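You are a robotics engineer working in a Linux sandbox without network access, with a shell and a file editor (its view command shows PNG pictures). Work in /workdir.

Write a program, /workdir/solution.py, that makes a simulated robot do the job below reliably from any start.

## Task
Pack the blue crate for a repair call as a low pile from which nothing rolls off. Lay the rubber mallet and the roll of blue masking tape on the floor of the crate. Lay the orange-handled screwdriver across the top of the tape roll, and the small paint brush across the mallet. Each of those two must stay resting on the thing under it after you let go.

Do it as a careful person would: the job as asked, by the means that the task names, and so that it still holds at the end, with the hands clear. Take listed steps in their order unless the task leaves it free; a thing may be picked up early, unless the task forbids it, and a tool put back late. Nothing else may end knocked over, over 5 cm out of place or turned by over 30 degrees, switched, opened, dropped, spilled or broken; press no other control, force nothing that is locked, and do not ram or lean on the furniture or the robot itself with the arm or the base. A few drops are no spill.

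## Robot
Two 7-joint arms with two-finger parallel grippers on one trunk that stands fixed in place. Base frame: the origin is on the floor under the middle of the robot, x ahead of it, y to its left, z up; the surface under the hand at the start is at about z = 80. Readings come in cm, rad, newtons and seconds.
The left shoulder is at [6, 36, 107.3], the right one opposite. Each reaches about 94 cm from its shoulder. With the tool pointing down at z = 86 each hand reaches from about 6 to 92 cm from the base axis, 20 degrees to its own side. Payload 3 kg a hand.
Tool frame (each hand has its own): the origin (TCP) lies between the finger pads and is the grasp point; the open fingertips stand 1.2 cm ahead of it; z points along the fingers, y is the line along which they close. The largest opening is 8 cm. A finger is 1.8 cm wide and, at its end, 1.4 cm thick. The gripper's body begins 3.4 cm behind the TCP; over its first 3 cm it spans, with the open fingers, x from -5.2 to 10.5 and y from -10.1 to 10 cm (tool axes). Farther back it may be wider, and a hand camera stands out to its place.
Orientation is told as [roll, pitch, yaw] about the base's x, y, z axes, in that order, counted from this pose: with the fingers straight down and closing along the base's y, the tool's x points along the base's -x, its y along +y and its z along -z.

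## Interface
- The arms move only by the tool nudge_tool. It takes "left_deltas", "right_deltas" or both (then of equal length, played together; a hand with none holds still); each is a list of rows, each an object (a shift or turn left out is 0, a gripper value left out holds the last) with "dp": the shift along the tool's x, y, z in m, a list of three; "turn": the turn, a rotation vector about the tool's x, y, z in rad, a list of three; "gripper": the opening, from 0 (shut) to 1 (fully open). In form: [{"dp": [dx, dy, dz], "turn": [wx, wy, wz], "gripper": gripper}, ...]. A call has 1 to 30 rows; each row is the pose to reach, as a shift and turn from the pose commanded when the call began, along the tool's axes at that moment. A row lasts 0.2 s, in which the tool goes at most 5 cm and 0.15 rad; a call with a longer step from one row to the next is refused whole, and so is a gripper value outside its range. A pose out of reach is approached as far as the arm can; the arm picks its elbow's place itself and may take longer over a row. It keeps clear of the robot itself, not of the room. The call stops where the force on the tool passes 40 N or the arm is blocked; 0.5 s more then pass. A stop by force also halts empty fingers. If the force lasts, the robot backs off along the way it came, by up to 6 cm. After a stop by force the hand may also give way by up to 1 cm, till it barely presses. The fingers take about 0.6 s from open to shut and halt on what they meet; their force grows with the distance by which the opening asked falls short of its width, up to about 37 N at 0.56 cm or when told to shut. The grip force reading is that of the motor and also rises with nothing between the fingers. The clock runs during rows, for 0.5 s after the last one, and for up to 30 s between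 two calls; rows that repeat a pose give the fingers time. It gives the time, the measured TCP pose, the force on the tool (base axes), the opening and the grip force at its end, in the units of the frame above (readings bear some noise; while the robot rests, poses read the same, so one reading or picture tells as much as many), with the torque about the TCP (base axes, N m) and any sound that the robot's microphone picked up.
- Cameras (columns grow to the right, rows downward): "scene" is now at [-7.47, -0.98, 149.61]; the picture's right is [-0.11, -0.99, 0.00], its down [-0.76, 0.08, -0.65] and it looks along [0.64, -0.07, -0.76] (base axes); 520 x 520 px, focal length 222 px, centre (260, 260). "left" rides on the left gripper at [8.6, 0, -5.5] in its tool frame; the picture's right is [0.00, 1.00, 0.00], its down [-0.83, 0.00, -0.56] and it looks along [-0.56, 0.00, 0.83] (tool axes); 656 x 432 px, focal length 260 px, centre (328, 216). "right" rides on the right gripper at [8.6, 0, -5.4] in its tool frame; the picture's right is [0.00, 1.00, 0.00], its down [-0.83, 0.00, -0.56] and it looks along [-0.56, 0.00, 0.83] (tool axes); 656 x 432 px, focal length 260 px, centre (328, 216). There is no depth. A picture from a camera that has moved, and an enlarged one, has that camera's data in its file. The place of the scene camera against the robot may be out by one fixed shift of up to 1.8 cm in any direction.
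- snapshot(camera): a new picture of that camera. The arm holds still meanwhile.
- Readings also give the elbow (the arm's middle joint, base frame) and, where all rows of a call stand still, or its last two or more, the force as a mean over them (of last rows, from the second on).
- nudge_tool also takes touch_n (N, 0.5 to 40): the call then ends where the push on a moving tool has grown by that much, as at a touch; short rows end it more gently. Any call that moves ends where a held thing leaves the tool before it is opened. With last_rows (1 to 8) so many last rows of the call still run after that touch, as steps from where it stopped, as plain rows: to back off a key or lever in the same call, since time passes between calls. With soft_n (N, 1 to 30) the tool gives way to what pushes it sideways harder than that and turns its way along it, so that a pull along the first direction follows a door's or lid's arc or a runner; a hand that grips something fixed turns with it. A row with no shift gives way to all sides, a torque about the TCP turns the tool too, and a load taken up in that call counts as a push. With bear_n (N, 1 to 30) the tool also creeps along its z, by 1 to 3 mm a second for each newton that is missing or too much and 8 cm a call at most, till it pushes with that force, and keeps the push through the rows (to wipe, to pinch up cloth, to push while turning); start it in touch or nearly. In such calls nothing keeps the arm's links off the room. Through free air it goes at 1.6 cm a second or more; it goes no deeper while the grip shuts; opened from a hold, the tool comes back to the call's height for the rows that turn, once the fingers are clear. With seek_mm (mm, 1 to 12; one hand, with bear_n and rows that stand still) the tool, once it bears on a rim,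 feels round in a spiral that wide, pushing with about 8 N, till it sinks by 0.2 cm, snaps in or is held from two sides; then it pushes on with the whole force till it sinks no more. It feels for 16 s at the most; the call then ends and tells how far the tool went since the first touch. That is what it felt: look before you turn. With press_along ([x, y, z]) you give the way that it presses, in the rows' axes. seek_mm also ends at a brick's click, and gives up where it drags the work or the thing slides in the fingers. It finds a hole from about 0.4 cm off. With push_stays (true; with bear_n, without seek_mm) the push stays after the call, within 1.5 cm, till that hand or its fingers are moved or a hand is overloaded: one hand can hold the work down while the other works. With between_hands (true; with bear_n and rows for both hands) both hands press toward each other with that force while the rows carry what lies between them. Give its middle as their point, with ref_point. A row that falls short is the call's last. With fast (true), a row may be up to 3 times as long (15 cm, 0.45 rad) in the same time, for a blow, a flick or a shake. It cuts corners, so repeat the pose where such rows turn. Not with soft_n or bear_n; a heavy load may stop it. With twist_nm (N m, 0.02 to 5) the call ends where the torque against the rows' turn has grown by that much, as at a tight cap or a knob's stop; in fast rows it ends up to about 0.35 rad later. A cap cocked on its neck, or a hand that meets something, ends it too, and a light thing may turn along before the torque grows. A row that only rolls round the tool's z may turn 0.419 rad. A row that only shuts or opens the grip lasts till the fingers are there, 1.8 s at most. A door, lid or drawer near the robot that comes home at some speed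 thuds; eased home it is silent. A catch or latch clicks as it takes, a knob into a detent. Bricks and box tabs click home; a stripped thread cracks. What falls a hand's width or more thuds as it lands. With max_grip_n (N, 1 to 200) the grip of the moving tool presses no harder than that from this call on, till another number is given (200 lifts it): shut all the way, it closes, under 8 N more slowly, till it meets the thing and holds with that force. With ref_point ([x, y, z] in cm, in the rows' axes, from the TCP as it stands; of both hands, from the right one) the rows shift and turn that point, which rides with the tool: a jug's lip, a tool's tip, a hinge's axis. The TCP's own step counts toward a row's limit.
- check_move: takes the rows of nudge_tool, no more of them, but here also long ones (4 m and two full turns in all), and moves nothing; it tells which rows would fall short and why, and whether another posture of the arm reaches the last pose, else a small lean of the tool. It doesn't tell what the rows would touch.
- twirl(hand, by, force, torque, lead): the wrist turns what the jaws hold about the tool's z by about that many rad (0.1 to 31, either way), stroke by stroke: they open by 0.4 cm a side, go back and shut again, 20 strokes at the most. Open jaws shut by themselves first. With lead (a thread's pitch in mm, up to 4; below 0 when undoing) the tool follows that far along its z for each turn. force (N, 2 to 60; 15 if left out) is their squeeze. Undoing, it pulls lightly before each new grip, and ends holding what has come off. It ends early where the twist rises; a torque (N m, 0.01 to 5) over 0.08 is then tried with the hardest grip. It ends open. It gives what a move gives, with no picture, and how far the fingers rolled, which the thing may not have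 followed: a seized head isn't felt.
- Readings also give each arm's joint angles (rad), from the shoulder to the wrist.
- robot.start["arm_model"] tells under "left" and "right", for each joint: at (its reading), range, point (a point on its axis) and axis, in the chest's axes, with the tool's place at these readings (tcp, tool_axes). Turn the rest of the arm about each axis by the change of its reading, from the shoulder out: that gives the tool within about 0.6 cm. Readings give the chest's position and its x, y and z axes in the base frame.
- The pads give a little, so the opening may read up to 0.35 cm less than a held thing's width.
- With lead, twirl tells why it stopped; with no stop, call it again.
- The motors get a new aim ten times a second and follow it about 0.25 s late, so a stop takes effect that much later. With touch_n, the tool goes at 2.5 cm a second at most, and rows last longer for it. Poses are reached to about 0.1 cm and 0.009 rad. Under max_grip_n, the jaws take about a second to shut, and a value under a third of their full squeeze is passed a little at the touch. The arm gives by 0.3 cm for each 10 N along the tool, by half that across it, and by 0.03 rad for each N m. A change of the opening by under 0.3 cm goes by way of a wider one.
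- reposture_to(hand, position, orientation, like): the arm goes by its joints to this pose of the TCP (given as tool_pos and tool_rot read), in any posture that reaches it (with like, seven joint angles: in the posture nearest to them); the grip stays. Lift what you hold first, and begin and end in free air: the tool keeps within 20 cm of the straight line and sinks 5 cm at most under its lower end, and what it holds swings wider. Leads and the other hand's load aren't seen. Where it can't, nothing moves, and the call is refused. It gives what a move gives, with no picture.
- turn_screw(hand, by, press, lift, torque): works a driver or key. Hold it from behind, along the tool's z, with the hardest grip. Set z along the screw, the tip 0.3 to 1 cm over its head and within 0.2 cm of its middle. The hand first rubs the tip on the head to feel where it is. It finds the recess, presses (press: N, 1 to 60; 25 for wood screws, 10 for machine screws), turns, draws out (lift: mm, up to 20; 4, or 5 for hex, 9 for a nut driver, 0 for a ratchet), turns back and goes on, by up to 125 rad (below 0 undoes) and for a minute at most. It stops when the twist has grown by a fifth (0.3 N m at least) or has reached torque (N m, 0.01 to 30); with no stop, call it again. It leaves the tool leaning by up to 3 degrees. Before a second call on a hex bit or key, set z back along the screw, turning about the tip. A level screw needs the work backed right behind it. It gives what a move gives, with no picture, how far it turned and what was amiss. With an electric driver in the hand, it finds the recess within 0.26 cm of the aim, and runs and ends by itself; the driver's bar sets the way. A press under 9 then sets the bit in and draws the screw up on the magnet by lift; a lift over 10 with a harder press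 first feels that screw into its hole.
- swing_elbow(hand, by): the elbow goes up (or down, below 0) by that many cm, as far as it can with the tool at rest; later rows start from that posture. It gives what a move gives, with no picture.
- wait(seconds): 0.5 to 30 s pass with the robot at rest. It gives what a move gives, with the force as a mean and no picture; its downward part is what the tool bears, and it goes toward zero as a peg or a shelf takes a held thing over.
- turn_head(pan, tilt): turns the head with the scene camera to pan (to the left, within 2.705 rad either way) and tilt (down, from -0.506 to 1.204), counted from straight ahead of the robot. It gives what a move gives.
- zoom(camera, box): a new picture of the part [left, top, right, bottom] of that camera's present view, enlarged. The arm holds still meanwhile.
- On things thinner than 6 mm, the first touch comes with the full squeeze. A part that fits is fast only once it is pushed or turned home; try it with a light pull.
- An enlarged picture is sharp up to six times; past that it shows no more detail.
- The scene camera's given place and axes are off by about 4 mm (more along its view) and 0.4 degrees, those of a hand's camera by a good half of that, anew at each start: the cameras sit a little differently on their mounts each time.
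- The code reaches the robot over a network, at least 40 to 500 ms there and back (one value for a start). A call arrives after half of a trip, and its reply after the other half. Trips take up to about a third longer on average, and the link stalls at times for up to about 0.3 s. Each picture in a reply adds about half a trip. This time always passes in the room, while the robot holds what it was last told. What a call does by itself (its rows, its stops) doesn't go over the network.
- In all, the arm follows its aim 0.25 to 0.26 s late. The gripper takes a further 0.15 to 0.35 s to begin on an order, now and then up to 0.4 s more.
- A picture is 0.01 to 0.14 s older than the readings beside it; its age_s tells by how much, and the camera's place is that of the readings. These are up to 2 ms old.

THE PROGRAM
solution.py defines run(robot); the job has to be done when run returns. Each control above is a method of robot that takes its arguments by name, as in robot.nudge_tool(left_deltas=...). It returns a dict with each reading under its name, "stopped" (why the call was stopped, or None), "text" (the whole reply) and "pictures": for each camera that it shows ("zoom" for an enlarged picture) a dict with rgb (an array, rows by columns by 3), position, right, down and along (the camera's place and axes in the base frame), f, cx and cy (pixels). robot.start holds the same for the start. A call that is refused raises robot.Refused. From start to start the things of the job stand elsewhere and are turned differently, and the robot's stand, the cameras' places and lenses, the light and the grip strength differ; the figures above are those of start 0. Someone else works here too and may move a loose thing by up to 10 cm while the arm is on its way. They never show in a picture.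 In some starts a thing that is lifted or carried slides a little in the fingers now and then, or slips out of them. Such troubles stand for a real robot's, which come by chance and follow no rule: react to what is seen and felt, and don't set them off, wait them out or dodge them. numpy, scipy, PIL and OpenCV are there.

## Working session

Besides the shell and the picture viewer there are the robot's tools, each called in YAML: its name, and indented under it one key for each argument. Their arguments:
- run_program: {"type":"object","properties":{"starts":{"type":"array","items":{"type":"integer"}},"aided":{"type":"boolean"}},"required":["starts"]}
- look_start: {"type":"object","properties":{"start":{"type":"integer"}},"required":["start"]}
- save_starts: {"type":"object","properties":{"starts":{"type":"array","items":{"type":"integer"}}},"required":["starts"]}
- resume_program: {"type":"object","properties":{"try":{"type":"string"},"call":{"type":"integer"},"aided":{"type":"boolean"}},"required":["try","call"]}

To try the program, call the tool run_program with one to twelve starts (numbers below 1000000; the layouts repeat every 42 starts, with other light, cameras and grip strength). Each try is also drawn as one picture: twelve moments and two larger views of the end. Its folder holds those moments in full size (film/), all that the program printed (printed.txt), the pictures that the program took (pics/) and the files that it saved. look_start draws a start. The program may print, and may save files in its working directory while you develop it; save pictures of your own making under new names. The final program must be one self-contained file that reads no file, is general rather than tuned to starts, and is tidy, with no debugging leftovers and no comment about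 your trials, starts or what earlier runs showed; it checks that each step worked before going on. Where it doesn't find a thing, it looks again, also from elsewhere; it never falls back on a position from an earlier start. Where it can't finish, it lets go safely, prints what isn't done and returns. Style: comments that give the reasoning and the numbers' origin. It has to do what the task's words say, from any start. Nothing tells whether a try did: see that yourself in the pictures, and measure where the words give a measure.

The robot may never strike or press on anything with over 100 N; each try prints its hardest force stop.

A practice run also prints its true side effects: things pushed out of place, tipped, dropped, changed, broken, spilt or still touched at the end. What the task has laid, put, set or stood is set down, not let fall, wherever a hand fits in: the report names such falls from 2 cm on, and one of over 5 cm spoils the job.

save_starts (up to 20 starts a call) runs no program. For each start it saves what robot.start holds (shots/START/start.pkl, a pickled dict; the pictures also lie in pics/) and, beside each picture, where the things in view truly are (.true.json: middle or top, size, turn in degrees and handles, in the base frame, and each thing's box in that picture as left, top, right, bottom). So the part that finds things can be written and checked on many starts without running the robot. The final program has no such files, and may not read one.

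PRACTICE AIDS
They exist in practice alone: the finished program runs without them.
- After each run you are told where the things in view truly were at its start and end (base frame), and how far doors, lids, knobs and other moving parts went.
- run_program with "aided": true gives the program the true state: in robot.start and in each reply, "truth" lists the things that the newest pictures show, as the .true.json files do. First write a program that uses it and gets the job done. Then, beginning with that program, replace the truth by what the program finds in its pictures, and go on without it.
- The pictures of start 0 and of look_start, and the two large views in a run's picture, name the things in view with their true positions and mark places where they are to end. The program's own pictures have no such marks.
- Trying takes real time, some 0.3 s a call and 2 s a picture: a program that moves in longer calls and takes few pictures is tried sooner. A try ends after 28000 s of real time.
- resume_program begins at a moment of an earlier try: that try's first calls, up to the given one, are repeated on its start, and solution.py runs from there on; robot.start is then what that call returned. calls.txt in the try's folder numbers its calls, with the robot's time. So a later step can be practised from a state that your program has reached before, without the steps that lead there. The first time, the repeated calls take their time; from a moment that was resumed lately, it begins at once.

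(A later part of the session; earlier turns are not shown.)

```bash
cd /workdir/dev; sed -n 1,340p p4_job.py
```

```text
# -------------------------------------------------------------------------------------- moving

ELBOW_UP = [0.0, 0.0, 0.0, 2.0, 0.0, 1.0, 0.0]  # joint angles


class Arm:
    """One arm with its hand and camera."""

    def __init__(self, robot, side):
        self.robot, self.side = robot, side
        self.name = 'left' if side == 1 else 'right'
        self.thing = None  # what it holds,
        self.held = None   # the tool's pose in that thing's frame,
        self.width = 0.0   # how wide the thing is there,
        self.tries = 0     # and how often it has tried to put it aside
        self.read(robot.start)

    def read(self, reply):
        self.tool = pose(*reply[f'{self.name}_tool_pos'], *reply[f'{self.name}_tool_rot'][::-1]) @ DOWN
        self.opening = reply[f'{self.name}_opening']
        self.reply = reply

    def crooked(self):
        """Over many moves the elbow drifts sideways (joint 3), until the shoulder runs into its stop."""
        return abs(self.reply[f'{self.name}_joint angles'][2]) > 0.6

    def straighten(self):
        position, orientation = (self.reply[f'{self.name}_tool_{part}'] for part in ('pos', 'rot'))
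        self.read(self.robot.reposture_to(hand=self.name, position=position, orientation=orientation, like=ELBOW_UP))

    def play(self, rows, **options):
        reply = self.robot.nudge_tool(**{f'{self.name}_deltas': rows}, **options)
        self.read(reply)
        return reply['stopped']

    def follow(self, path, step=3.0, **options):
        """Go through the poses in rows of at most `step` cm; returns why the arm stopped early, or None."""
        poses, last = [], self.tool
        for goal in path:
            count = max(distance(goal, last) / step, angle_between(goal, last) / min(0.12, 0.04 * step + 0.02))
            if count > 0.5 or goal is path[-1] or len(path) == 1:
                poses += list(blend(last, goal, np.linspace(0, 1, int(count) + 2)[1:]))
                last = goal
        for first in range(0, len(poses), 30):
            if distance(poses[first], self.tool) > 4.9 or angle_between(poses[first], self.tool) > 0.148:
                return 'fell short'  # a row may not be longer than 5 cm and 0.15 rad
            moves = inverse(self.tool) @ np.array(poses[first:first + 30])
            shifts, turns = moves[:, :3, 3] / 100, Rotation.from_matrix(moves[:, :3, :3]).as_rotvec()
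            rows = [{'dp': shift, 'turn': turn} for shift, turn in zip(shifts.tolist(), turns.tolist())]
            stopped = self.play(rows, **options)
            if stopped:
                return stopped
        return None

    def feel(self, goal, touch_n=4.0, step=0.5):
        """Go straight to the goal, slowly, unless something is touched; returns whether it was."""
        return bool(self.follow([goal], step, touch_n=touch_n))

    def grip(self, opening):
        self.play([{'gripper': float(np.clip(opening / 8.0, 0, 1))}])

    def holding(self):
        return abs(self.opening - self.width) < min(0.5 + 0.1 * self.width, 0.55 * self.width)

    def let_go(self):
        self.grip(self.opening + RELEASE)
        self.thing = None

    def look(self):
        return View(self.robot.snapshot(camera=self.name)['pictures'][self.name], self.tool, self.opening)


# ----------------------------------------------------------------------------------------- job

# How far a fit may stray from its first guess: along, then about, the thing's x, y and z.
LYING = (3.0, 3.0, 0.12, 0.02, 0.04, 0.4)
LOOSE = (3.0, 3.0, 0.8, 0.15, 0.3, 0.4)
LEANING = (0.5, 1.0, 0.3, 0.15, 0.05, 0.1)
RESTING = (3.0, 3.0, 0.2, 0.08, 0.3, 0.4)
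MOST_MOVES = 40     # four will do if nothing goes wrong
MOST_SEARCHES = 8   # for one thing


class Setback(Exception):
    """A step did not work; the job looks again and plans anew."""


class Unfinished(Exception):
    """The job cannot be done."""


class Job:
    def __init__(self, robot):
        self.robot = robot
        self.arms = {side: Arm(robot, side) for side in SIDES}
        self.room = Room()
        self.side = -1  # of the arm at work
        self.mirror = None
        self.home = None  # while the crate is moved aside: where it stood, and for which thing's sake
        self.balance_point = Brush.balance
        self.laid = set()  # things last set down at their goal, not dropped there
        self.handled = set()
        self.refuted = {thing: [] for thing in self.room.things}  # poses at which a close look did not show it
        self.layings = dict.fromkeys(self.room.things, 0)
        self.searches = dict.fromkeys(self.room.things, 0)

    # ---- getting about

    def go(self, arm, path):
        stopped = arm.follow(path, 4.0)
        self.check_hold(arm)
        if stopped or distance(path[-1], arm.tool) > 2.5:
            raise self.failure(path[-1], f'the {arm.name} arm did not get where it was sent')

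    def travel(self, arm, goal, exactly=True):
        """Take the empty hand through free air to the goal, or else to the nearest pose to it that is safe."""
        if arm.tool[2, 3] < HOVER_Z - 1.0:
            self.rise(arm)
        self.go(arm, [*self.room.free_path(arm.side, arm.tool, goal), *([goal] if exactly else [])])

    def carry(self, arm, tool):
        """Take the held thing to 5 cm over this tool pose, or as much higher as the way there demands."""
        end = hover_over(raised(tool, 5.0), arm.tool[2, 3])
        path = self.room.free_path(arm.side, arm.tool, end, arm.thing, arm.held)
        self.go(arm, [hover_over(arm.tool, path[0, 2, 3]), *path, hover_over(tool, path[-1, 2, 3])])

    def rise(self, arm, height=HOVER_Z):
        """Straight up: gently while among the things, and no further if the hand catches on something."""
        clear = raised(arm.tool, 3.0)
        caught = arm.feel(clear, 12.0) or clear[2, 3] < height and arm.follow([hover_over(clear, height)], 1.5)
        self.check_hold(arm)
        if caught:
            raise Setback(f'the {arm.name} hand caught on something as it rose')

    def park(self, arm):
        """Beside the table, clear of the other arm's work."""
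        spot = pose(36.0, 58.0 * arm.side, 114.0) @ DOWN
        if gap(arm.tool, spot) > 2.0:
            self.travel(arm, spot, exactly=False)
        if arm.crooked():
            arm.straighten()

    def take_arm(self, side):
        self.side = side
        self.park(self.arms[-side])
        if self.arms[side].crooked():
            self.park(self.arms[side])
        return self.arms[side]

    def check_hold(self, arm):
        if arm.thing is not None and not arm.holding():
            thing, arm.thing = arm.thing, None
            thing.pose = None
            raise Setback(f'the {thing.name} slipped out of the fingers')

    # ---- seeing

    def survey(self):
        """Look at the table from high over its left, right and middle; find its edges, crate and things."""
        views = []
        for side, y in ((1, 30.0), (-1, -46.0)):
            arm = self.arms[side]
            arm.grip(8.0)
            self.travel(arm, pose(54.0, y, 118.0) @ DOWN)
            views.append(arm.look())
        room = self.room
        room.near, room.right, room.left, room.pile_front, room.pile_end = measure_table(*views)
        arm = self.take_arm(-1)
        middle = (room.near + room.pile_front) / 2 - 2.0, (room.right + room.left) / 2
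        self.travel(arm, pose(middle[0] - 15.0, middle[1], 126.0) @ DOWN, exactly=False)
        views.append(arm.look())
        rough = fit_crate(views, pose(*middle, FLOOR_Z), np.radians(np.arange(0, 180, 1.5)), 26.0, 0.4)[0]
        room.crate = refine_crate(views, rough)
        for thing in room.things:
            fits = [fit for view in views for fit in self.search([self.unexplained(view, thing)], thing)]
            self.accept(thing, fits)

    def recheck_crate(self, view):
        """From high over it: follow the crate if it has been moved, and what it holds with it."""
        room, before = self.room, self.room.crate
        still = fit_crate([view], before, np.radians([-1.5, 0, 1.5]), 1.2, 0.4)[1]
        moved, score = fit_crate([view], before, np.radians(np.arange(-36, 37, 1.5)), 12.0, 0.4)
        if score > max(1.5 * still, 0.25):
            room.move_crate(refine_crate([view], moved))
        else:  # one view is no better than all those before it
            room.crate = blend(before, refine_crate([view], before), [0.5])[0]

    def unexplained(self, view, thing):
        return without(view, self.room.known(but=thing))

    def fit_near(self, views, thing, about):
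        """The best fit close to this pose. On top of another thing it may have tipped."""
        if self.room.lies_flat(thing, about):
            flat = self.room.flat(thing, about)
            return refine(views, thing, flat, flat, LYING)
        x, y, yaw, pitch = combos(np.arange(-1.5, 1.6, 0.5), np.arange(-1.0, 1.1, 0.5), (-0.12, 0, 0.12),
                                  np.arange(-0.45, 0.46, 0.15))
        guesses = likeliest(views, thing, about @ pose(x, y, 0, yaw, pitch), 2, about)
        return max((refine(views, thing, guess, about, RESTING) for guess in guesses), key=merit)

    def search(self, views, thing, near=None):
        """Fits for the thing anywhere in the last view, or within 18 cm of the pose `near`."""
        room, view, fits = self.room, views[-1], []
        spots = room.spots(0.5, -3.0)
        if near is not None:
            spots = spots[np.linalg.norm(spots[:, :2] - apply(near, [(thing.key, 0, 0)])[:, :2], axis=1) < 18.0]
        for guess in likeliest([view], thing, lying_at(view, thing, spots), 3):
            fit = refine([view], thing, guess, guess, LYING)
            # If it lies on something it is nearer the camera, on the same line of sight.
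            sight = view.eye - fit.pose[:3, 3]
            lift = room.rest(thing, fit.pose, view.present)[2, 3] - fit.pose[2, 3]
            rest = room.rest(thing, shifted(fit.pose, sight * lift / sight[2]), view.present)
            fits.append(self.fit_near(views, thing, rest) if len(views) > 1 or not room.lies_flat(thing, rest) else fit)
        if thing in self.handled:  # it may have fallen onto the rim, or across it
            for guess in likeliest([view], thing, perched_at(view, thing, spots, room.crate), 2):
                fits.append(self.fit_near(views, thing, guess))
        if thing in self.handled and thing.foot:
            spots = spots[(spots[:, :2] - spots[:1, :2]) % 1.0 @ [1, 1] < 0.1]  # every cm will do
            for guess in likeliest([view], thing, leaning_at(view, thing, spots, room.crate), 2):
                fits.append(refine(views, thing, guess, guess, LEANING))
        return [fit for fit in fits if fit.share > 0.5 / len(views)]

    def accept(self, thing, fits, least=0.42):
        """Take the best fit as the thing's pose if it is good; in full view true things score 0.5 and more."""
        best = max(fits, key=merit, default=None)
        good = best is not None and best.quality > 0.45 and merit(best) > least
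        if good:
            thing.pose = best.pose
        return good

    def track(self, views, thing):
        """Find the thing near where it is thought to be; returns False if the views show that it is gone."""
        views = [self.unexplained(view, thing) for view in views]
        best = self.fit_near(views, thing, thing.pose)
        if best.share < (0.35 if best.quality > 0.62 else 0.15):  # too little is in view to know better
            return True
        if best.quality < 0.62:
            # It may have been moved, or lean against something; either must fit clearly better.
            moved = [fit for fit in self.search(views, thing, thing.pose) if merit(fit) > max(merit(best) + 0.05, 0.42)]
            best = max([best] + moved, key=merit)
            aslant = max((refine(views, thing, guess, guess, LOOSE) for guess in thing.tipped(best.pose)), key=merit)
            sunk = aslant.pose[2, 3] < self.room.rest(thing, aslant.pose, views[-1].present)[2, 3] - 0.7
            best = aslant if aslant.quality > best.quality + 0.12 and not sunk else best
        return self.accept(thing, [best], 0.28)

    def recheck(self, things, views):
        for thing in things:
            if not self.track(views, thing):
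                thing.pose = None

    def look_down(self, arm, where, turn=0.0):
        """A picture of this place, with the camera toward the shoulder unless turned. From z = 112
        the middle of the free view lies 7 cm past the hand."""
        bearing = np.arctan2(where[1, 3] - 36.0 * arm.side, where[0, 3] - 6.0)
        self.travel(arm, pose(*where[:2, 3], 112.0, bearing + turn) @ pose(-7.0) @ DOWN, exactly=False)
        return arm.look()

    def find(self, thing):
        """Look for a lost thing: first over the crate, then from all over the table."""
        room = self.room
        self.searches[thing] += 1
        if self.searches[thing] > MOST_SEARCHES:
            raise Unfinished(f'the {thing.name} cannot be got hold of')
        xs, ys = combos((room.near + 14.0, room.near + 36.0), np.linspace(room.right + 10.0, room.left - 10.0, 4))
        places = [room.crate] + sorted(pose(xs, ys), key=lambda p: min(gap(p, arm.tool) for arm in self.arms.values()))
        fits = []
        for turn in (0.0, -1.5):
            for place in places:
                arm = self.take_arm(1 if place[1, 3] > 5.0 else -1)
                arm.grip(8.0)
                view = self.look_down(arm, place, turn * arm.side)
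                if place is places[0]:
                    self.recheck_crate(view)
                view = self.unexplained(view, thing)
                found = self.search([view], thing)
                aslant = [refine([view], thing, fit.pose, fit.pose, LOOSE) for fit in found if fit.quality < 0.6]
                found += [fit for fit in aslant if thing.lowest(fit.pose) > room.surface(fit.pose) - 0.6]
                fits += [fit for fit in found  # only a very good fit is believed again where one proved false
                         if fit.quality > 0.82 or all(gap(fit.pose, wrong) > 3.0 for wrong in self.refuted[thing])]
                if max(map(merit, fits), default=0) > thing.sure:
                    break
            if self.accept(thing, fits):
                return
        raise Unfinished(f'the {thing.name} is nowhere to be seen')

    def see_held(self, arm, view):
        """Measure how the thing sits in the fingers, where it may have slid or swung."""
        thing, last = arm.thing, arm.tool @ inverse(arm.held)
        sideways = np.linalg.norm(np.cross(unit(view.eye - arm.tool[:3, 3]), last[:3, 0]))
        slide = thing.slide * np.clip((sideways - 0.3) / 0.2, 0.1, 1.0)  # seen end-on, a slide does not show
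        x, pitch = combos(np.linspace(-2, 2, 13) * slide, np.arange(-0.6, 0.61, 0.1))
        swings = last @ pose(*arm.held[:3, 3]) @ pose(x, pitch=pitch) @ pose(*-arm.held[:3, 3])
        guess = likeliest([view], thing, swings, 1, last)[0]
        spread = (slide, 0.3, 0.15, 0.04, 0.2, 0.04)  # between flat pads it can only slide and swing
        stayed, slid = (refine([view], thing, p, p, spread, (inverse(p) @ arm.tool)[:3, 3]) for p in (last, guess))
        fit = slid if slid.quality > stayed.quality + 0.15 else stayed
        thing.pose = fit.pose if fit.quality > 0.4 else last
        arm.held = inverse(thing.pose) @ arm.tool

    # ---- handling

    def failure(self, tool, reason):
        """A setback that is put down to this tool pose."""
        self.room.failures.append(tool)
        return Setback(reason)

    def come_down(self, arm, thing, tool, opening):
        """Bring the hand to 5 cm over a tool pose planned for the thing, looking on the way.

        Returns the small level move that the looks call for.
        """
        planned = thing.pose
        hover = hover_over(raised(tool, 6.0))
        self.travel(arm, hover)
        arm.grip(opening)
        for close in (False, True):
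            view = arm.look()
            if not self.track([view], thing):
                self.refuted[thing].append(thing.pose)
                thing.pose = None
                raise Setback(f'the {thing.name} is not where it was')
            change = thing.moved_from(planned)
            if gap(thing.pose, planned) > 2.0 or abs(yaw_of(change)) > 0.15 or abs((thing.pose - planned)[2, 3]) > 0.8:
                raise Setback(f'the {thing.name} lies elsewhere now')
            cost = self.room.hand_cost(arm.side, (change @ tool)[None], opening, self.room.others(thing), slack=1.0)
            if cost[0] >= IMPOSSIBLE:
                raise self.failure(tool, f'there is less room for the hand at the {thing.name} than it seemed')
            if not close and (arm.follow([change @ hover]) or arm.feel(raised(change @ tool, 5.0))):
                raise self.failure(tool, f'the hand touched something over the {thing.name}')
        return change

    def pick(self, arm, thing, plan):
        change = self.come_down(arm, thing, plan.tool, plan.opening)
        tool = change @ plan.tool
        if arm.feel(raised(tool, 3.5)) or arm.feel(tool, 3.0, 0.35):
            if arm.tool[2, 3] > tool[2, 3] + 3.0:
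                raise self.failure(tool, f'the hand touched something on its way down to the {thing.name}')
            arm.follow([raised(arm.tool, 0.2)])  # the fingertips met what it lies on
        arm.grip(0.0)
        arm.width = plan.width
```

```bash
cd /workdir/dev; sed -n 340,660p p4_job.py; cat hook.py
```

```text
        arm.width = plan.width
        if not arm.holding():
            arm.grip(plan.opening)
            raise self.failure(tool, f'the fingers missed the {thing.name}')
        self.laid.discard(thing)
        higher = max(0.0, arm.tool[2, 3] - tool[2, 3] - 0.5)  # than it seemed, since it was caught all the same
        arm.thing, arm.width, arm.tries = thing, arm.opening, 0
        arm.held = inverse(raised(change @ plan.gripped, higher)) @ arm.tool

    def aim(self, arm, goals, costs, loyalty):
        """The tool's and the held thing's pose at the best of the goals."""
        cost, tool, goal = self.room.places(arm.side, arm.thing, goals, costs, arm.held[None], arm.width,
                                            slack=0.7, now=arm.tool, loyalty=loyalty)
        if cost[0] >= IMPOSSIBLE:
            raise Setback(f'the {arm.thing.name} cannot be put there as it is held')
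        return tool[0], goal[0]

    def put(self, arm, goals_now, final):
        """Carry the held thing to the best of the goals, lower it until it bears, and let go."""
        thing, room = arm.thing, self.room
        support = thing.support if final else None
        self.rise(arm, height=0.0)
        self.see_held(arm, arm.look())  # it must not hang lower than reckoned as it crosses the rim
        tool, goal = self.aim(arm, *goals_now(), loyalty=0.5)
        for _ in range(3):
            self.carry(arm, tool)
            view = arm.look()
            self.see_held(arm, view)
            self.see_below(view, support)
            tool, goal = self.aim(arm, *goals_now(), loyalty=3.0)
            if gap(tool, arm.tool) < 2.0 and angle_between(tool, arm.tool) < 0.12:
                break
        else:
            raise Setback(f'the {thing.name} does not stay still in the fingers')
        # If it sits otherwise in the fingers than it seems it touches early; that will do for a stop.
        leeway = 1.5 if final else 4.0
        if arm.follow([hover_over(tool, arm.tool[2, 3])]) or arm.feel(raised(tool, leeway + 1.0)):
            self.check_hold(arm)
            raise self.failure(tool, f'the {thing.name} or the hand touched something on the way down')
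        view = arm.look()
        self.see_held(arm, view)
        goal = self.see_below(view, support) @ goal
        self.touch_down(arm, goal, leeway)
        thing.pose = arm.tool @ inverse(arm.held)
        if support is room.mallet:
            self.balance(arm)
        arm.let_go()
        thing.pose = pose(*thing.pose[:3, 3], yaw_of(thing.pose), pitch_of(thing.pose))

    def see_below(self, view, support):
        """Look at the support past the held thing; returns the small move by which it was off."""
        if support is None:
            return np.eye(4)
        before = support.pose
        fit = refine([self.unexplained(view, support)], support, before, before, (0.5, 0.5, 0.05, 0.01, 0.01, 0.03))
        if fit.quality < 0.25 and fit.share > 0.4:
            support.pose = None
            raise Setback(f'the {support.name} is not where it was laid')
        support.pose = fit.pose
        return support.moved_from(before)

    def touch_down(self, arm, goal, leeway):
        """Lower the held thing onto its goal, in rows so short that it meets it with a few newtons."""
        thing, tool = arm.thing, goal @ arm.held
        early = arm.feel(raised(tool, 1.2)) and arm.tool[2, 3] > tool[2, 3] + leeway
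        touched = not early and arm.feel(raised(tool, -leeway), thing.touch_n, 0.06 * thing.touch_n)
        self.check_hold(arm)
        if not touched:
            raise self.failure(tool, f'the {thing.name} did not come down where it should')

    def balance(self, arm):
        """With the brush touching the shaft both are at one depth, so the camera's own error cancels:
        measure where the shaft crosses under it, and slide it until that is its centre of mass."""
        brush, mallet = arm.thing, self.room.mallet
        for _ in range(4):
            view = arm.look()
            self.see_below(view, mallet)
            height = apply(mallet.pose, [(crossing(brush.pose, mallet.pose)[1], 0, BRUSH_RISE)])[0, 2]
            guess = raised(brush.pose, height - brush.pose[2, 3])
            brush.pose = refine([view], brush, guess, guess, (0.5, 0.3, 0.03, 0.03, 0.1, 0.04)).pose
            error = self.balance_point - crossing(brush.pose, mallet.pose)[0]
            if abs(error) < 0.08:
                return
            shift = -np.clip(error, -1.0, 1.0) * brush.pose[:3, 0] * [1, 1, 0]
            arm.follow([shifted(arm.tool, shift)])
            brush.pose = shifted(brush.pose, shift)

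    def drag(self, arm, stop):
        """Slide the held thing over the surface to the stop, or until it meets something, and let go."""
        thing = arm.thing
        arm.feel(raised(stop @ arm.held, 0.1), 12.0)
        thing.pose = arm.tool @ inverse(arm.held)
        arm.let_go()

    def stroke(self, arm, thing, plan):
        change = self.come_down(arm, thing, plan.start, 0.0)
        start, end = change @ plan.start, change @ plan.end
        if arm.feel(raised(start, 3.0)):
            raise self.failure(start, f'the hand touched something over the {thing.name}')
        pressing = arm.feel(raised(start, -0.2), 2.0, 0.2)
        end[2, 3] += arm.tool[2, 3] - start[2, 3]
        if pressing:
            arm.follow([end], 0.35, bear_n=thing.stroke_n, press_along=(-arm.tool[2, :3]).tolist())
        else:
            arm.feel(end, 15.0, 0.4)
        thing.pose = change @ plan.result

    def haul(self, arm, plan):
        """Slide the crate, slowly and with less force than would tip it, and see where it has got to."""
        room = self.room
        self.travel(arm, hover_over(plan.start))
        arm.grip(0.0)
        if arm.feel(plan.start):
            raise self.failure(plan.start, 'the fingertips touched the rim')
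        slack = 1.2 * unit(plan.shift)
        arm.feel(shifted(plan.start, plan.shift + slack), 25.0)
        room.move_crate(shifted(room.crate, ((arm.tool - plan.start)[:3, 3] - slack) * [1, 1, 0]))
        arm.follow([shifted(arm.tool, -slack)])
        self.rise(arm)
        arm.grip(8.0)
        view = self.look_down(arm, room.crate)
        self.recheck_crate(view)
        self.recheck(filter(room.holds, room.things), [view])

    def haul_home(self):
        """Pull the crate back to where it stood, until it is within 2 cm."""
        shift = (self.home[0] - self.room.crate)[:3, 3]
        if np.linalg.norm(shift) < 2.0:
            self.home = None
            return
        plan = plan_haul(self.room, shift)
        if cost_of(plan) >= IMPOSSIBLE:
            raise Unfinished('the crate cannot be pulled back to its place')
        self.haul(self.take_arm(plan.side), plan)

    def look_back(self, arm, thing):
        """Rise from the thing just left, and see how it lies."""
        self.rise(arm)
        arm.grip(8.0)
        views = [arm.look()]
        if self.room.holds(thing):  # a second view, from the side, shows heights and slopes
            views.append(self.look_down(arm, thing.pose))
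            self.recheck_crate(views[-1])
        elif tilt_of(arm.tool) > 0.3:  # a leaning hand looks past it
            views = [self.look_down(arm, thing.pose)]
        beside = [other for other in self.room.known(but=thing) if other not in self.laid and apart(thing, other) < 2.0]
        self.recheck((*beside, thing), views)  # it may have pushed its neighbours along

    # ---- the whole

    def goals(self, thing):
        """Where the thing may end, and by how much each place is worse than the best."""
        goals, costs = goals_for(self.room, thing, self.mirror, self.laid)
        return goals, costs - (costs.min() if costs.min() < IMPOSSIBLE else 0.0)

    def in_place(self, thing):
        room, where = self.room, thing.pose
        if thing not in self.laid or not room.holds(thing) or thing.support and not room.holds(thing.support):
            return False
        if thing.support and where[2, 3] < FLOOR_Z + 2.2:
            return False
        if thing is room.screwdriver:
            # It stays with the tape's middle under x = -5.2 to -1.5; from 0.33 rad on its tip is on the floor.
            x, y, _ = apply(inverse(pose(*where[:3, 3], yaw_of(where))), [room.tape.pose[:3, 3]])[0]
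            return -6.0 < x < -0.7 and abs(y) < 2.0 and -0.12 < pitch_of(where) < 0.28
        if thing is room.brush:  # from 0.4 rad on an end rests on the floor
            on_brush, on_mallet = crossing(where, room.mallet.pose)
            level = abs(pitch_of(where)) < 0.3 or self.layings[thing] >= 4
            return abs(on_brush - thing.balance) < 2.0 and -6.0 < on_mallet < 8.0 and level
        # Far off its plan it would leave too little room for the rest, unless its load is on it already.
        later = self.laid.intersection(room.things[room.things.index(thing) + 1:])
        astray = thing.astray(floor_goal(room, thing, self.mirror))
        good_enough = any(other.support is thing for other in later) or self.layings[thing] >= 3
        return room.lies_flat(thing, where) and (astray < (3.5 if later else 2.0) or good_enough)

    def next_move(self):
        """The thing to move next, and how: the first that is not in place, but before it any that lies
        astray in the crate, and before that whatever blocks it."""
        room, undone = self.room, self.undone()
        thing = ([thing for thing in undone if room.holds(thing)] or undone[:1])[-1]

        def plan():
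            return plan_move(room, thing, *self.goals(thing), ready=thing is undone[0])

        move = plan()
        other = blocker(room, thing, move, plan)
        if other is not None:
            other = next((load for load in self.laid if load.support is other and load is not thing), other)
            aside = plan_stopover(room, other, *self.goals(other), room.stops(other, avoiding=thing))
            if cost_of(aside) < IMPOSSIBLE:
                return other, aside
        move = plan_making_room(room, thing, move, plan) or move
        if move is None:
            thing.pose = None  # it may lie otherwise than it seemed
            raise Setback(f'the {thing.name} lies where neither hand can get at it')
        return thing, move

    def advance(self):
        """Make one move toward the finished pile, and see what came of it."""
        thing, plan = self.next_move()
        arm, before = self.take_arm(plan.side), thing.pose
        if isinstance(plan, Haul):
            self.home = self.home or (self.room.crate, thing)
            self.haul(arm, plan)
            return
        self.handled.add(thing)
        if isinstance(plan, Stroke):
            self.stroke(arm, thing, plan)
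        else:
            self.pick(arm, thing, plan)
            if plan.stop is None:
                self.put(arm, lambda: self.goals(thing), final=True)
                self.laid.add(thing)
                self.layings[thing] += 1
            elif plan.firm:
                self.put(arm, lambda: (plan.stop[None], np.zeros(1)), final=False)
            else:
                self.drag(arm, plan.stop)
        self.look_back(arm, thing)
        if thing.pose is None:
            raise Setback(f'the {thing.name} is not where it was left')
        if isinstance(plan, Stroke) and thing.astray(before) < 1.0:
            raise self.failure(plan.start, f'the {thing.name} did not follow the stroke')
        if thing is self.room.brush and thing in self.laid and abs(pitch_of(thing.pose)) > 0.3:
            self.balance_point += 0.2 * np.sign(pitch_of(thing.pose))  # the shaft must go toward the end that sank

    def put_aside(self, arm):
        """Put the held thing down on a free spot."""
        thing, room = arm.thing, self.room
        thing.pose = arm.tool @ inverse(arm.held)
        stops = room.stops(thing)
        costs = 0.05 * gap(stops, arm.tool) + 3.0 * (room.surface(stops) > TABLE_Z) + room.edge_cost(thing, stops)
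        self.put(arm, lambda: (stops, costs), final=False)
        self.look_back(arm, thing)

    def shed(self, arm):
        """The last resort, as for a thing that has swung and hangs: lower it right here until it bears."""
        arm.feel(raised(arm.tool, TABLE_Z - arm.tool[2, 3]))
        arm.thing.pose = None
        arm.let_go()

    def free_hands(self):
        """After a setback: put down what is held, and rise."""
        for arm in self.arms.values():
            if arm.thing is not None:
                arm.tries += 1
                if arm.tries <= 2:
                    self.put_aside(arm)
                else:
                    self.shed(arm)
            if arm.tool[2, 3] < HOVER_Z - 1.0:
                self.rise(arm)

    def inspect(self):
        """A last look at the whole pile, from two sides."""
        arm = self.take_arm(-1)
        views = [self.look_down(arm, self.room.crate, turn) for turn in (1.2, 0.0)]
        self.recheck_crate(views[-1])
        self.recheck(self.room.things, views)

    def undone(self):
        return [thing for thing in self.room.things if not self.in_place(thing)]

    def pack(self):
        self.survey()
        room, failures = self.room, 0
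        for _ in range(MOST_MOVES):
            try:
                self.free_hands()
                if len(room.failures) > failures:  # the crate may no longer stand where it was seen
                    failures = len(room.failures)
                    self.recheck_crate(self.look_down(self.take_arm(self.side), room.crate))
                for thing in room.things:
                    if thing.pose is None:
                        self.find(thing)
                if not self.laid:
                    self.mirror = best_mirror(room)
                if self.home and room.holds(self.home[1]):
                    self.haul_home()
                elif self.undone():
                    self.advance()
                if not self.undone() and not self.home:
                    self.inspect()
                    if not self.undone():
                        return
            except Setback as setback:
                print(f'Trying again: {setback}.')
        raise Unfinished('too many setbacks')

    def leave(self):
        """Set down whatever is still held, and take both hands clear."""
        for arm in self.arms.values():
            try:
                if arm.thing is not None:
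                    self.shed(arm)
                self.park(arm)
            except (Setback, self.robot.Refused) as reason:
                print(f'The {arm.name} arm stays where it is: {reason}.')


def crossing(brush, mallet):
    """Where the two long axes cross, seen from above: as x of the brush and as x of the mallet."""
    return np.linalg.lstsq(np.c_[brush[:2, 0], -mallet[:2, 0]], mallet[:2, 3] - brush[:2, 3], rcond=None)[0]


def run(robot):
    job = Job(robot)
    try:
        job.pack()
        print('Packed: mallet and tape on the floor of the crate, screwdriver on the tape, brush on the mallet.')
    except (Unfinished, Setback, robot.Refused) as reason:
        left = job.room.things if job.mirror is None else job.undone()
        print(f"Not finished: {reason}. Not in place: {', '.join(thing.name for thing in left)}.")
    job.leave()


# ===== DEV HOOK (not part of the final program) =====
import time as _time, pickle as _pickle, traceback as _tb
_NAMES={'rubber mallet':'mallet','masking tape':'tape','cross screwdriver':'screwdriver','paint brush':'brush','blue crate':'crate'}
_S=dict(truth={},n=0,t=0,job=None,pics=[])
_log=open('log.txt','w')
def L(*a): print(f"[{_S['n']} {_S['t']:.0f}s]",*a,file=_log,flush=True)
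def _p(P): return 'None' if P is None else f"({P[0,3]:.2f},{P[1,3]:.2f},{P[2,3]:.2f} y{np.degrees(yaw_of(P)):.1f} p{np.degrees(np.arcsin(-P[2,0])):.1f} r{np.degrees(np.arcsin(P[2,1])):.1f})"
def _err(name,P):
    t=_S['truth'].get(name)
    if t is None or P is None: return ''
    a=np.radians(t['yaw']); d=P[:2,3]-t['centre'][:2]; per=180 if name=='crate' else 360
    return f"ERR s{d[0]*np.cos(a)+d[1]*np.sin(a):.2f} l{-d[0]*np.sin(a)+d[1]*np.cos(a):.2f} y{0 if name=='tape' else (np.degrees(yaw_of(P))-t['yaw']+per/2)%per-per/2:.1f} tz{t['centre'][2]} tilt{t.get('tilt')}"
class _Robot:
    def __init__(s,r): s._r=r; s.start=r.start; s.Refused=r.Refused
    def __getattr__(s,n):
        f=getattr(s._r,n)
        def g(**k):
            if _S['t']>1500: raise KeyError('dev time cap')
            r=f(**k); _S['n']+=1; _S['t']=r.get('time_s',_S['t']); _S['last']=r
            if r.get('pictures'):
                _S['truth']={_NAMES[t['name']]:t for t in r.get('truth',[]) if t['name'] in _NAMES and 'centre' in t}
                j=_S['job']; a=j.arms[1 if k['camera']=='left' else -1]
                _S['pics'].append(dict(n=_S['n'],cam=k['camera'],tool=a.tool,opening=a.opening,truth=_S['truth'],thing=a.thing and a.thing.name,held=a.held,est={t.name:t.pose for t in j.room.things},crate=j.room.crate))
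            if r.get('stopped'):
                h='left' if 'left_deltas' in k else 'right'
                L('   stop',r['stopped'][:(150 if 'as much as' not in r['stopped'] else 0)],r.get(h+'_tool_pos'),r.get(h+'_wrist_force'))
            return r
        return g
def _wrap(cls,name,before=None,after=None):
    f=getattr(cls,name)
    def g(*a,**k):
        if before: before(*a,**k)
        try: r=f(*a,**k)
        except Setback as e:
            if not getattr(e,'seen',0): L('SETBACK',e); e.seen=1
            raise
        if after: after(r,*a,**k)
        return r
    setattr(cls,name,g)
def _acc(r,j,t,fits,*x):
    b=max(fits,key=merit,default=None); L(' see',t.name,r,b and f'q{b.quality:.2f}/{b.share:.2f} n{len(fits)} '+_p(b.pose)+' '+_err(t.name,b.pose))
_wrap(Job,'accept',after=_acc)
_wrap(Job,'recheck_crate',after=lambda r,j,v:L(' crate',_p(j.room.crate),_err('crate',j.room.crate)))
_wrap(Job,'see_held',after=lambda r,j,a,v:L(' held',a.thing.name,_p(inverse(a.held@DOWN)),f'open{a.opening}',_err(a.thing.name,a.tool@inverse(a.held))))
_wrap(Job,'see_below',after=lambda r,j,v,s:s and L(' below',s.name,_p(s.pose),_err(s.name,s.pose)))
_wrap(Job,'pick',before=lambda j,a,t,p:L('PICK',t.name,a.name,f'c{p.cost:.1f} o{p.opening:.1f} tilt{np.degrees(tilt_of(p.tool)):.0f}',_p(p.tool@DOWN),'at',apply(inverse(p.gripped),[p.tool[:3,3]])[0].round(1),'stop',_p(p.stop)),after=lambda r,j,a,t,p:L(' gripped',a.opening,_p(inverse(a.held@DOWN))))
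_wrap(Job,'stroke',before=lambda j,a,t,p:L('STROKE',t.name,a.name,f'c{p.cost:.1f}',_p(p.start@DOWN),_p(p.end@DOWN)),after=lambda r,j,a,t,p:L(' ended',_p(a.tool@DOWN)))
_wrap(Job,'touch_down',after=lambda r,j,a,g,*x:L(' down',_p(g),f'dz{a.tool[2,3]-(g@a.held)[2,3]:.2f}'))
_wrap(Job,'drag',before=lambda j,a,s:L('DRAG',_p(s)))
_wrap(Job,'find',before=lambda j,t:L('FIND',t.name))
_wrap(Job,'inspect',before=lambda j:L('INSPECT'))
_wrap(Job,'advance',before=lambda j:L('ADVANCE',[a.reply[a.name+'_joint angles'][0:3:2] for a in j.arms.values()]))
_wrap(Job,'next_move')
_wrap(Arm,'straighten',before=lambda a:L('STRAIGHTEN',a.name,a.reply[a.name+'_joint angles']),after=lambda r,a:L('  ->',a.reply[a.name+'_joint angles']))
_wrap(Job,'put'); _wrap(Job,'travel'); _wrap(Job,'go',before=lambda j,a,P:a.thing and L(' carry z',' '.join(f'{q[2,3]:.0f}' for q in P[::2]),f'turn{np.degrees(angle_between(P[0],P[-1])):.0f}',_p(P[-1]@DOWN)))
_cross=crossing
def crossing(b,m):
    r=_cross(b,m)
    import sys
    _S['c']=_S.get('c',0)+(sys._getframe(1).f_code.co_name=='balance')
    if sys._getframe(1).f_code.co_name=='balance' and _S['c']%2==0:
        T=_S['truth']; tr=''
        if 'brush' in T and 'mallet' in T: tr=_cross(*(pose(*T[n]['centre'],np.radians(T[n]['yaw'])) for n in('brush','mallet'))).round(2)
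        L(' crossing',r.round(2),'true',tr,_p(b))
    return r
_init=Job.__init__
def _i(s,r): _init(s,r); _S['job']=s
Job.__init__=_i
_run=run
def run(robot):
    t0=_time.time()
    try: (globals().get('experiment') or _run)(_Robot(robot))
    except Exception: L(_tb.format_exc()); print(_tb.format_exc()[-300:])
    L('END real',round(_time.time()-t0),'layings',{t.name:n for t,n in _S['job'].layings.items()})
    _pickle.dump(_S['pics'],open('pics.pkl','wb'))
```

```bash
cd /workdir/dev; cat p2_vision.py; cat ed.py
```

```text
# -------------------------------------------------------------------------------------- vision

def soft(value, width):
    return 0.5 + 0.5 * np.tanh(value / width)


class View:
    """A hand camera's picture as soft colour classes, with the hand itself masked out."""

    def __init__(self, picture, tool, opening):
        self.eye = np.array(picture['position'], float)
        self.axes = np.array([picture['right'], picture['down'], picture['along']], float)
        self.f = picture['f']
        self.centre = np.array([picture['cx'], picture['cy']]) - 0.5  # array indices are pixel middles
        rgb = cv2.GaussianBlur(np.asarray(picture['rgb'], np.float32), (0, 0), 0.6)
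        r, g, b = cv2.split(rgb)
        self.shade = np.log(g + 10)
        # Warmth reads about -0.3 on blue (and on the green floor, by the second term), 0 on black,
        # 0.15 on wood and 0.3 on yellow and orange, whatever the brightness; limits lie halfway.
        green = np.maximum(0, g - np.maximum(r, b)) / (g + 10)
        warmth = (r - b) / (r + b + 20) - green
        solid = soft(warmth + 0.12, 0.07)
        self.blue = (1 - solid) * (green < 0.05) * soft(b - 75, 15)  # lit blue: table, crate and tape
        light = np.maximum(soft(g - 135, 30), soft(warmth - 0.13, 0.05))
        vivid = soft(warmth - 0.18, 0.06)
        red = soft((r - g) / (r + g + 20) - 0.11, 0.04)
        self.classes = np.stack([1 - solid, solid * (1 - light), solid * light,
                                 vivid * (1 - red), vivid * red, solid, soft(0.09 - warmth, 0.06), 0.5 + 0 * solid])
        a = opening / 2
        finger = np.r_[corners((-1.05, 1.05), (a - 0.15, a + 1.6), (1.35, -0.8)),
                       corners((-1.4, 1.4), (a + 0.1, a + 3.1), (-3.6,))]
        mask = np.ones(r.shape, np.uint8)
        for piece in (finger, finger * [1, -1, 1], corners((-5.2, 2.3), (-10.1, 10.1), (-3.4,))):
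            hull = cv2.convexHull(self.project(apply(tool, piece)).astype(np.int32))
            cv2.fillConvexPoly(mask, hull, 0)
        mask[[0, 1, -2, -1], :] = mask[:, [0, 1, -2, -1]] = 0  # what falls outside is clipped to the border
        self.open = mask.astype(np.float32)

    def project(self, points):
        q = (points - self.eye) @ self.axes.T
        return self.centre + self.f * q[..., :2] / np.maximum(q[..., 2:], 1.0)  # a held tip may be behind the lens

    def pixels(self, points):
        """Row and column for each point, kept inside the picture."""
        at = self.project(points)
        return np.clip(at[..., 1], 0, self.open.shape[0] - 1), np.clip(at[..., 0], 0, self.open.shape[1] - 1)

    def sample(self, image, points):
        """The image, and whether the room is in view there, at a grid of points."""
        row, col = (v.astype(np.float32) for v in self.pixels(points))
        return cv2.remap(image, col, row, cv2.INTER_LINEAR), cv2.remap(self.open, col, row, cv2.INTER_LINEAR) > 0.99


class Outline:
    """The borders between a thing's colours as seen from `eye`, all in the thing's frame."""

    def __init__(self, thing, eye, spacing=0.35):
        self.eye = eye
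        self.cones = []  # nearest piece last, so that it covers the others
        points, normals, inside = [], [], []
        for colour, piece in sorted(thing.pieces, key=lambda p: -np.linalg.norm(p[1].mean(0) - eye)):
            ahead = unit(piece.mean(0) - eye)
            side = unit(np.cross(ahead, [0.6, 0.8, 0.05]))
            rays = piece - eye
            flat = rays @ np.array([side, np.cross(ahead, side)]).T / np.maximum(rays @ ahead, 0.1)[:, None]
            start = piece[cv2.convexHull(flat.astype(np.float32), returnPoints=False)[:, 0]]
            end = np.roll(start, -1, axis=0)
            planes = unit(np.cross(start - eye, end - eye))
            planes *= -np.sign(planes @ ahead)[:, None]
            self.cones.append((colour, planes))
            walked = np.r_[0, np.cumsum(np.linalg.norm(end - start, axis=1))]
            along = np.arange(spacing / 2, walked[-1], spacing)
            edge = np.searchsorted(walked, along) - 1
            points.append(start[edge] + unit(end - start)[edge] * (along - walked[edge])[:, None])
            normals.append(planes[edge])
            inside.append(np.full(len(edge), colour))
        points, normals, inside = map(np.concatenate, (points, normals, inside))
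        outside = self.colour_at(points + 0.15 * normals)
        keep = (self.colour_at(points - 0.15 * normals) == inside) & (outside != inside)
        keep &= (inside != ANY) & (outside != ANY) & (inside != SHINY) & ((inside != SOLID) | (outside == BACK))
        self.points, self.normals, self.inside, self.outside = points[keep], normals[keep], inside[keep], outside[keep]

    def colour_at(self, points):
        colour = np.full(len(points), BACK)
        for piece_colour, planes in self.cones:
            colour[((points - self.eye) @ planes.T).max(1) < 0] = piece_colour
        return colour

    def probes(self, stride):
        """Points on both sides of the borders, the colour due at each, and weights that sum to 1."""
        points = np.concatenate([(self.points + d * self.normals)[k % stride::stride]
                                 for k, d in enumerate((-0.7, -0.17, 0.35, 0.8))])
        colour = self.colour_at(points)
        points, colour = points[colour != ANY], colour[colour != ANY]
        weight = 1 / np.sqrt(np.bincount(colour)[colour])  # small coloured parts tell the most
        back = (colour == BACK) | (colour == SHINY)
        weight[back] *= weight[~back].sum() / (weight[back].sum() + 1e-9)  # so that bare table scores nothing
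        return points, colour, weight / weight.sum()


def agreement(view, poses, probes):
    """For each pose: how well the colours fit (-1 to 1; unseen probes add 0) and the share in view."""
    points, colour, weight = probes
    scores, shares = [], []
    for chunk in np.array_split(poses, len(poses) // 1500 + 1):
        row, col = (np.rint(v).astype(np.intp) for v in view.pixels(apply(chunk, points)))
        seen = view.open[row, col]
        scores.append((seen * (2 * view.classes[colour, row, col] - 1)) @ weight)
        shares.append(seen @ weight)
    return np.concatenate(scores), np.concatenate(shares)


def outline_in(view, thing, where):
    return Outline(thing, apply(inverse(where), [view.eye])[0])


Fit = namedtuple('Fit', 'pose quality share')  # how well the part in view fits (up to 1); the share in view


def fit_of(views, thing, where):
    """Two views disagree by the camera's own error, so then each may shift the thing by 0.25 cm."""
    play = corners((0, -0.25, 0.25), (0, -0.25, 0.25), (0,))[:1 if len(views) == 1 else 9]
    poses = shifted(np.tile(where, (len(play), 1, 1)), play)
    score = share = 0.0
    for view in views:
        scores, shares = agreement(view, poses, outline_in(view, thing, where).probes(1))
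        score, share = score + scores.max(), share + shares[scores.argmax()]
    return Fit(where, score / max(share, 1e-3), share / len(views))


def without(view, things):
    """The view with those of the things masked out that it shows where they are thought to be, since
    parts of them could pass for another. Its list `present` leaves out the things that it shows gone."""
    masked, cover = copy.copy(view), np.zeros(view.open.shape, np.uint8)
    fits = {thing: fit_of([view], thing, thing.pose) for thing in things}
    masked.present = [thing for thing, fit in fits.items() if fit.quality > 0.25 or fit.share < 0.4]
    for thing, fit in fits.items():
        if fit.quality > 0.25 and not isinstance(thing, Tape):  # the tape's thin ring passes for nothing else
            for _, piece in thing.pieces:
                points = apply(thing.pose, piece)
                hull = cv2.convexHull(view.project(points).astype(np.int32))
                margin = 0.6 * view.f / np.linalg.norm(points.mean(0) - view.eye)  # for the pose's error
                cv2.polylines(cv2.fillConvexPoly(cover, hull, 1), [hull], True, 1, int(2 * margin) + 1)
    masked.open = view.open * (1 - cv2.dilate(cover * (view.classes[SOLID] > 0.4), np.ones((3, 3))))
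    return masked


def border_misses(view, thing, where, reach):
    """Points and normals of the outline, how far the nearest colour border is from each, and weights."""
    outline = outline_in(view, thing, where)
    offsets = np.arange(-reach - 0.3, reach + 0.31, 0.05)
    row, col = view.pixels(apply(where, outline.points[:, None] + offsets[:, None] * outline.normals[:, None]))
    inner, outer = (ndimage.map_coordinates(view.classes, [colour[:, None] + 0 * row, row, col], order=1)
                    for colour in (outline.inside, outline.outside))
    seen = ndimage.minimum_filter1d(view.open[row.astype(np.intp), col.astype(np.intp)], 9, axis=1)
    step = -seen * ndimage.gaussian_filter1d(inner - outer, 2.0, order=1, axis=1)
    peak = np.argmax(step * np.exp(-0.5 * (offsets / reach) ** 2), axis=1)
    near = np.maximum(step, 0) * (np.abs(offsets - offsets[peak, None]) < 0.26)
    miss = near ** 2 @ offsets / ((near ** 2).sum(1) + 1e-9)
    # A clean border sums to 2. Neighbouring points share their errors, so each counts as good to 0.25 cm.
    weight = seen[:, len(offsets) // 2] * (near.sum(1) / 2 / 0.25) ** 2
    return outline.points, outline.normals, miss, weight


def refine(views, thing, where, prior, spread, pivot=(0.0, 0.0, 0.0)):
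    """Slide the outline onto the colour borders near it (least squares, stray borders weighted down).

    `spread` tells how far the pose may be from `prior`: along, then about, the thing's x, y and z
    at its point `pivot`.
    """
    stiffness, centre = np.diag(np.asarray(spread, float) ** -2), pose(*pivot)
    for reach in (1.2, 0.8, 0.5, 0.5, 0.3, 0.3):
        borders = [border_misses(view, thing, where, reach) for view in views]
        points, normals, miss, trust = map(np.concatenate, zip(*borders))
        slope = np.c_[normals, np.cross(points - pivot, normals)]
        off = inverse(prior @ centre) @ where @ centre
        off = np.r_[off[:3, 3], Rotation.from_matrix(off[:3, :3]).as_rotvec()]
        move = np.zeros(6)
        for scale in (reach / 2, reach / 3, reach / 4):
            weighted = slope.T * trust / (1 + ((miss - slope @ move) / scale) ** 2)
            move = np.linalg.solve(weighted @ slope + stiffness, weighted @ miss - stiffness @ off)
        where = where @ centre @ pose(*move[:3], *move[:2:-1]) @ inverse(centre)
    return fit_of(views, thing, where)


def merit(fit):
    return fit.quality * np.sqrt(fit.share)


def likeliest(views, thing, poses, count, about=None):
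    """The few poses, not alike, that fit the colours best. The outline is that of the pose `about`
    which they lie around, or else that from above."""
    if not len(poses):
        return []
    score = 0
    for view in views:
        outline = Outline(thing, np.array([0, 0, 60.0])) if about is None else outline_in(view, thing, about)
        score = score + agreement(view, poses, outline.probes(4))[0]
    best = []
    for _ in range(count):
        best.append(poses[np.argmax(score)])
        score[(gap(poses, best[-1]) < 1.5) & (angle_between(poses, best[-1]) < 0.25)] = -np.inf
    return best


def occupied(view, spots, height):
    """Each of the spots over which the view is not blue at this height, once for every heading."""
    solid, seen = view.sample(view.classes[SOLID], spots[None] + [0, 0, height])
    spots = spots[seen[0] & (solid[0] > 0.3)]
    index, yaw = combos(np.arange(len(spots)), around(60))
    return spots[index], yaw


def lying_at(view, thing, spots):
    """All ways in which the thing could lie flat with its key spot over one of the spots."""
    spots, yaw = occupied(view, spots, thing.height + 1.0)
    x, y, z = spots.T
    return thing.lying(x - thing.key * np.cos(yaw), y - thing.key * np.sin(yaw), yaw, z)


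def perched_at(view, thing, spots, crate):
    """All ways in which the thing could lie on the crate's rim: balanced on a wall, or across a corner."""
    def inside_by(points):
        return (RIM_INNER + 0.5 - np.abs(apply(inverse(crate), points)[..., :2])).min(-1)

    poses = lying_at(view, thing, spots[np.abs(inside_by(spots)) < 10.0] * [1, 1, 0] + [0, 0, RIM_Z])
    depth = inside_by(apply(poses, [(thing.balance, 0, 0)]))[:, 0]
    return poses[(depth > -2.0) & (depth < 6.0)]


def leaning_at(view, thing, spots, crate):
    """All ways in which the thing could have its foot on one of the spots and lean on the crate."""
    foot, radius = thing.foot
    feet, yaw = occupied(view, spots, radius)
    steps = np.arange(3.0, np.abs(thing.balls[:, 0] - foot).max() + 1.5, 0.25)
    plan = apply(inverse(crate) @ pose(*feet.T, yaw), np.outer(-np.sign(foot) * steps, (1, 0, 0)))
    wall = (np.abs(plan[..., :2]) < RIM_OUTER).all(-1) & (np.abs(plan[..., :2]) > RIM_INNER).any(-1)
    run = steps[wall.argmax(1)]
    # It lies on the rim, its axis about 1.5 cm higher, or if it is too short for that ends at the wall.
    slope = np.minimum(np.arctan2(RIM_Z + 1.5 - feet[:, 2] - radius, run), np.arccos(run / steps[-1]))
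    return (raised(pose(*feet.T, yaw, np.sign(foot) * slope), radius) @ pose(-foot))[wall.any(1) & (slope > 0.15)]


def rim_scores(view, centre, yaw, span, cell):
    """How well the rim's eight edges fit changes of shade, for crate centres on a square grid."""
    margin = int(round(span / cell))
    half = np.rint((RIM_OUTER + 1.0) / cell).astype(int) + margin
    u, v = np.meshgrid(*(np.arange(-h, h + 1) * cell for h in half), indexing='ij')
    points = apply(pose(*centre, RIM_Z, yaw), np.stack([u, v, 0 * u], -1))
    values, seen = view.sample(np.dstack([view.shade, view.blue]), points)
    lag = max(1, int(round(0.2 / cell)))
    total = 0
    for axis in (0, 1):
        shade, blue, known = (np.swapaxes(m, 0, axis) for m in (values[..., 0], values[..., 1], seen))
        rise = (np.roll(shade, -lag, 0) - np.roll(shade, lag, 0)) * np.roll(known, -lag, 0) * np.roll(known, lag, 0)
        # Averaging along the wall keeps long straight edges and wipes out slots and clutter.
        rise = np.tanh(ndimage.uniform_filter1d(rise, int(3 / cell), axis=1) / 0.25)
        length = int(2 * RIM_INNER[1 - axis] / cell) | 1
        window = slice(half[1 - axis] - margin, half[1 - axis] + margin + 1)
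        signed, plain, foreign = (ndimage.uniform_filter1d(m, length, axis=1)[:, window]
                                  for m in (rise, np.abs(rise), known * (1 - blue)))
        rows = half[axis] + np.arange(-margin, margin + 1)
        score = 0
        for side in (-1, 1):
            outer, inner = side * RIM_OUTER[axis] / cell, side * RIM_INNER[axis] / cell
            # The rim is blue and faces the light, so it is mostly brighter than what lies beside it.
            for line, offset in ((0.3 * plain - 0.7 * side * signed, outer), (0.3 * plain + 0.7 * side * signed, inner),
                                 (-1.5 * foreign, (outer + inner) / 2)):
                score = score + ndimage.shift(line, (-offset, 0), order=1)[rows]
        total = total + np.swapaxes(score, 0, axis)
    return total / 8


def fit_crate(views, about, turns, span, cell, loyalty=0.0):
    """The crate's best pose within `span` and these turns of the pose `about`, and its score.

    `loyalty` is the score that a move of 1 cm must gain; it holds what the views leave open.
    """
    best = (about, -np.inf)
    for turn in turns:
        score = sum(rim_scores(view, about[:2, 3], yaw_of(about) + turn, span, cell) for view in views)
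        u, v = np.meshgrid(*[(np.arange(len(score)) - len(score) // 2) * cell] * 2, indexing='ij')
        score = score - loyalty * (u ** 2 + v ** 2 + (15 * turn) ** 2)
        if score.max() > best[1]:
            best = (about @ pose(yaw=turn) @ pose(u.flat[score.argmax()], v.flat[score.argmax()]), score.max())
    return best


def refine_crate(views, about):
    return fit_crate(views, about, np.radians(np.arange(-2.0, 2.1, 0.5)), 1.6, 0.1, loyalty=0.015)[0]


def measure_table(left, right):
    """The table's near, right and left edge and the pile's front and right end, from two high views."""
    xs, ys = np.arange(35, 125, 0.5), np.arange(-80, 70, 0.5)
    points = np.stack([*np.meshgrid(xs, ys, indexing='ij'), np.full((len(xs), len(ys)), TABLE_Z)], -1)

    def profile(view, image, x_range, y_range, axis):
        """The mean of the image along a strip of the table, for each x (axis 0) or y (axis 1)."""
        value, seen = view.sample(image, points)
        seen &= ((points[..., :2] >= [x_range[0], y_range[0]]) & (points[..., :2] <= [x_range[1], y_range[1]])).all(-1)
        return (value * seen).sum(1 - axis) / np.maximum(seen.sum(1 - axis), 1)

    def onset(values, places, depth):
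        """Where the values step up and stay up for `depth` cm."""
        n = int(2 * depth)
        sums = np.r_[0, np.cumsum(np.r_[np.zeros(n), values, np.zeros(n)])]
        return places[np.argmax((sums[2 * n:] - 2 * sums[n:-n] + sums[:-2 * n])[:len(values)])]

    y_left = onset(profile(left, left.blue, (58, 90), (0, 70), 1)[::-1], ys[::-1], 8)
    y_right = onset(profile(right, right.blue, (58, 90), (-80, -20), 1), ys, 8)
    near = onset(profile(left, left.blue, (35, 80), (y_left - 14, y_left - 2), 0)
                 + profile(right, right.blue, (35, 80), (y_right + 2, y_right + 14), 0), xs, 8)
    front = onset(profile(left, 1 - left.blue, (85, 125), (y_left - 35, y_left - 8), 0), xs, 12)
    end = onset(profile(right, 1 - right.blue, (front + 1, front + 9), (y_right + 2, y_right + 45), 1), ys, 8)
    return near, y_right, y_left, front - 1.0, end - 1.0  # the pile's round parts bulge by about 1 cm


def sub(f,a,b):
    s=open(f).read(); assert s.count(a)==1,(f,a,s.count(a)); open(f,'w').write(s.replace(a,b))
def between(f,a,b,new):
    s=open(f).read(); i=s.index(a); k=s.index(b,i); open(f,'w').write(s[:i]+new+s[k:])
g,v,p,j='p1_geom.py','p2_vision.py','p3_plan.py','p4_job.py'
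```

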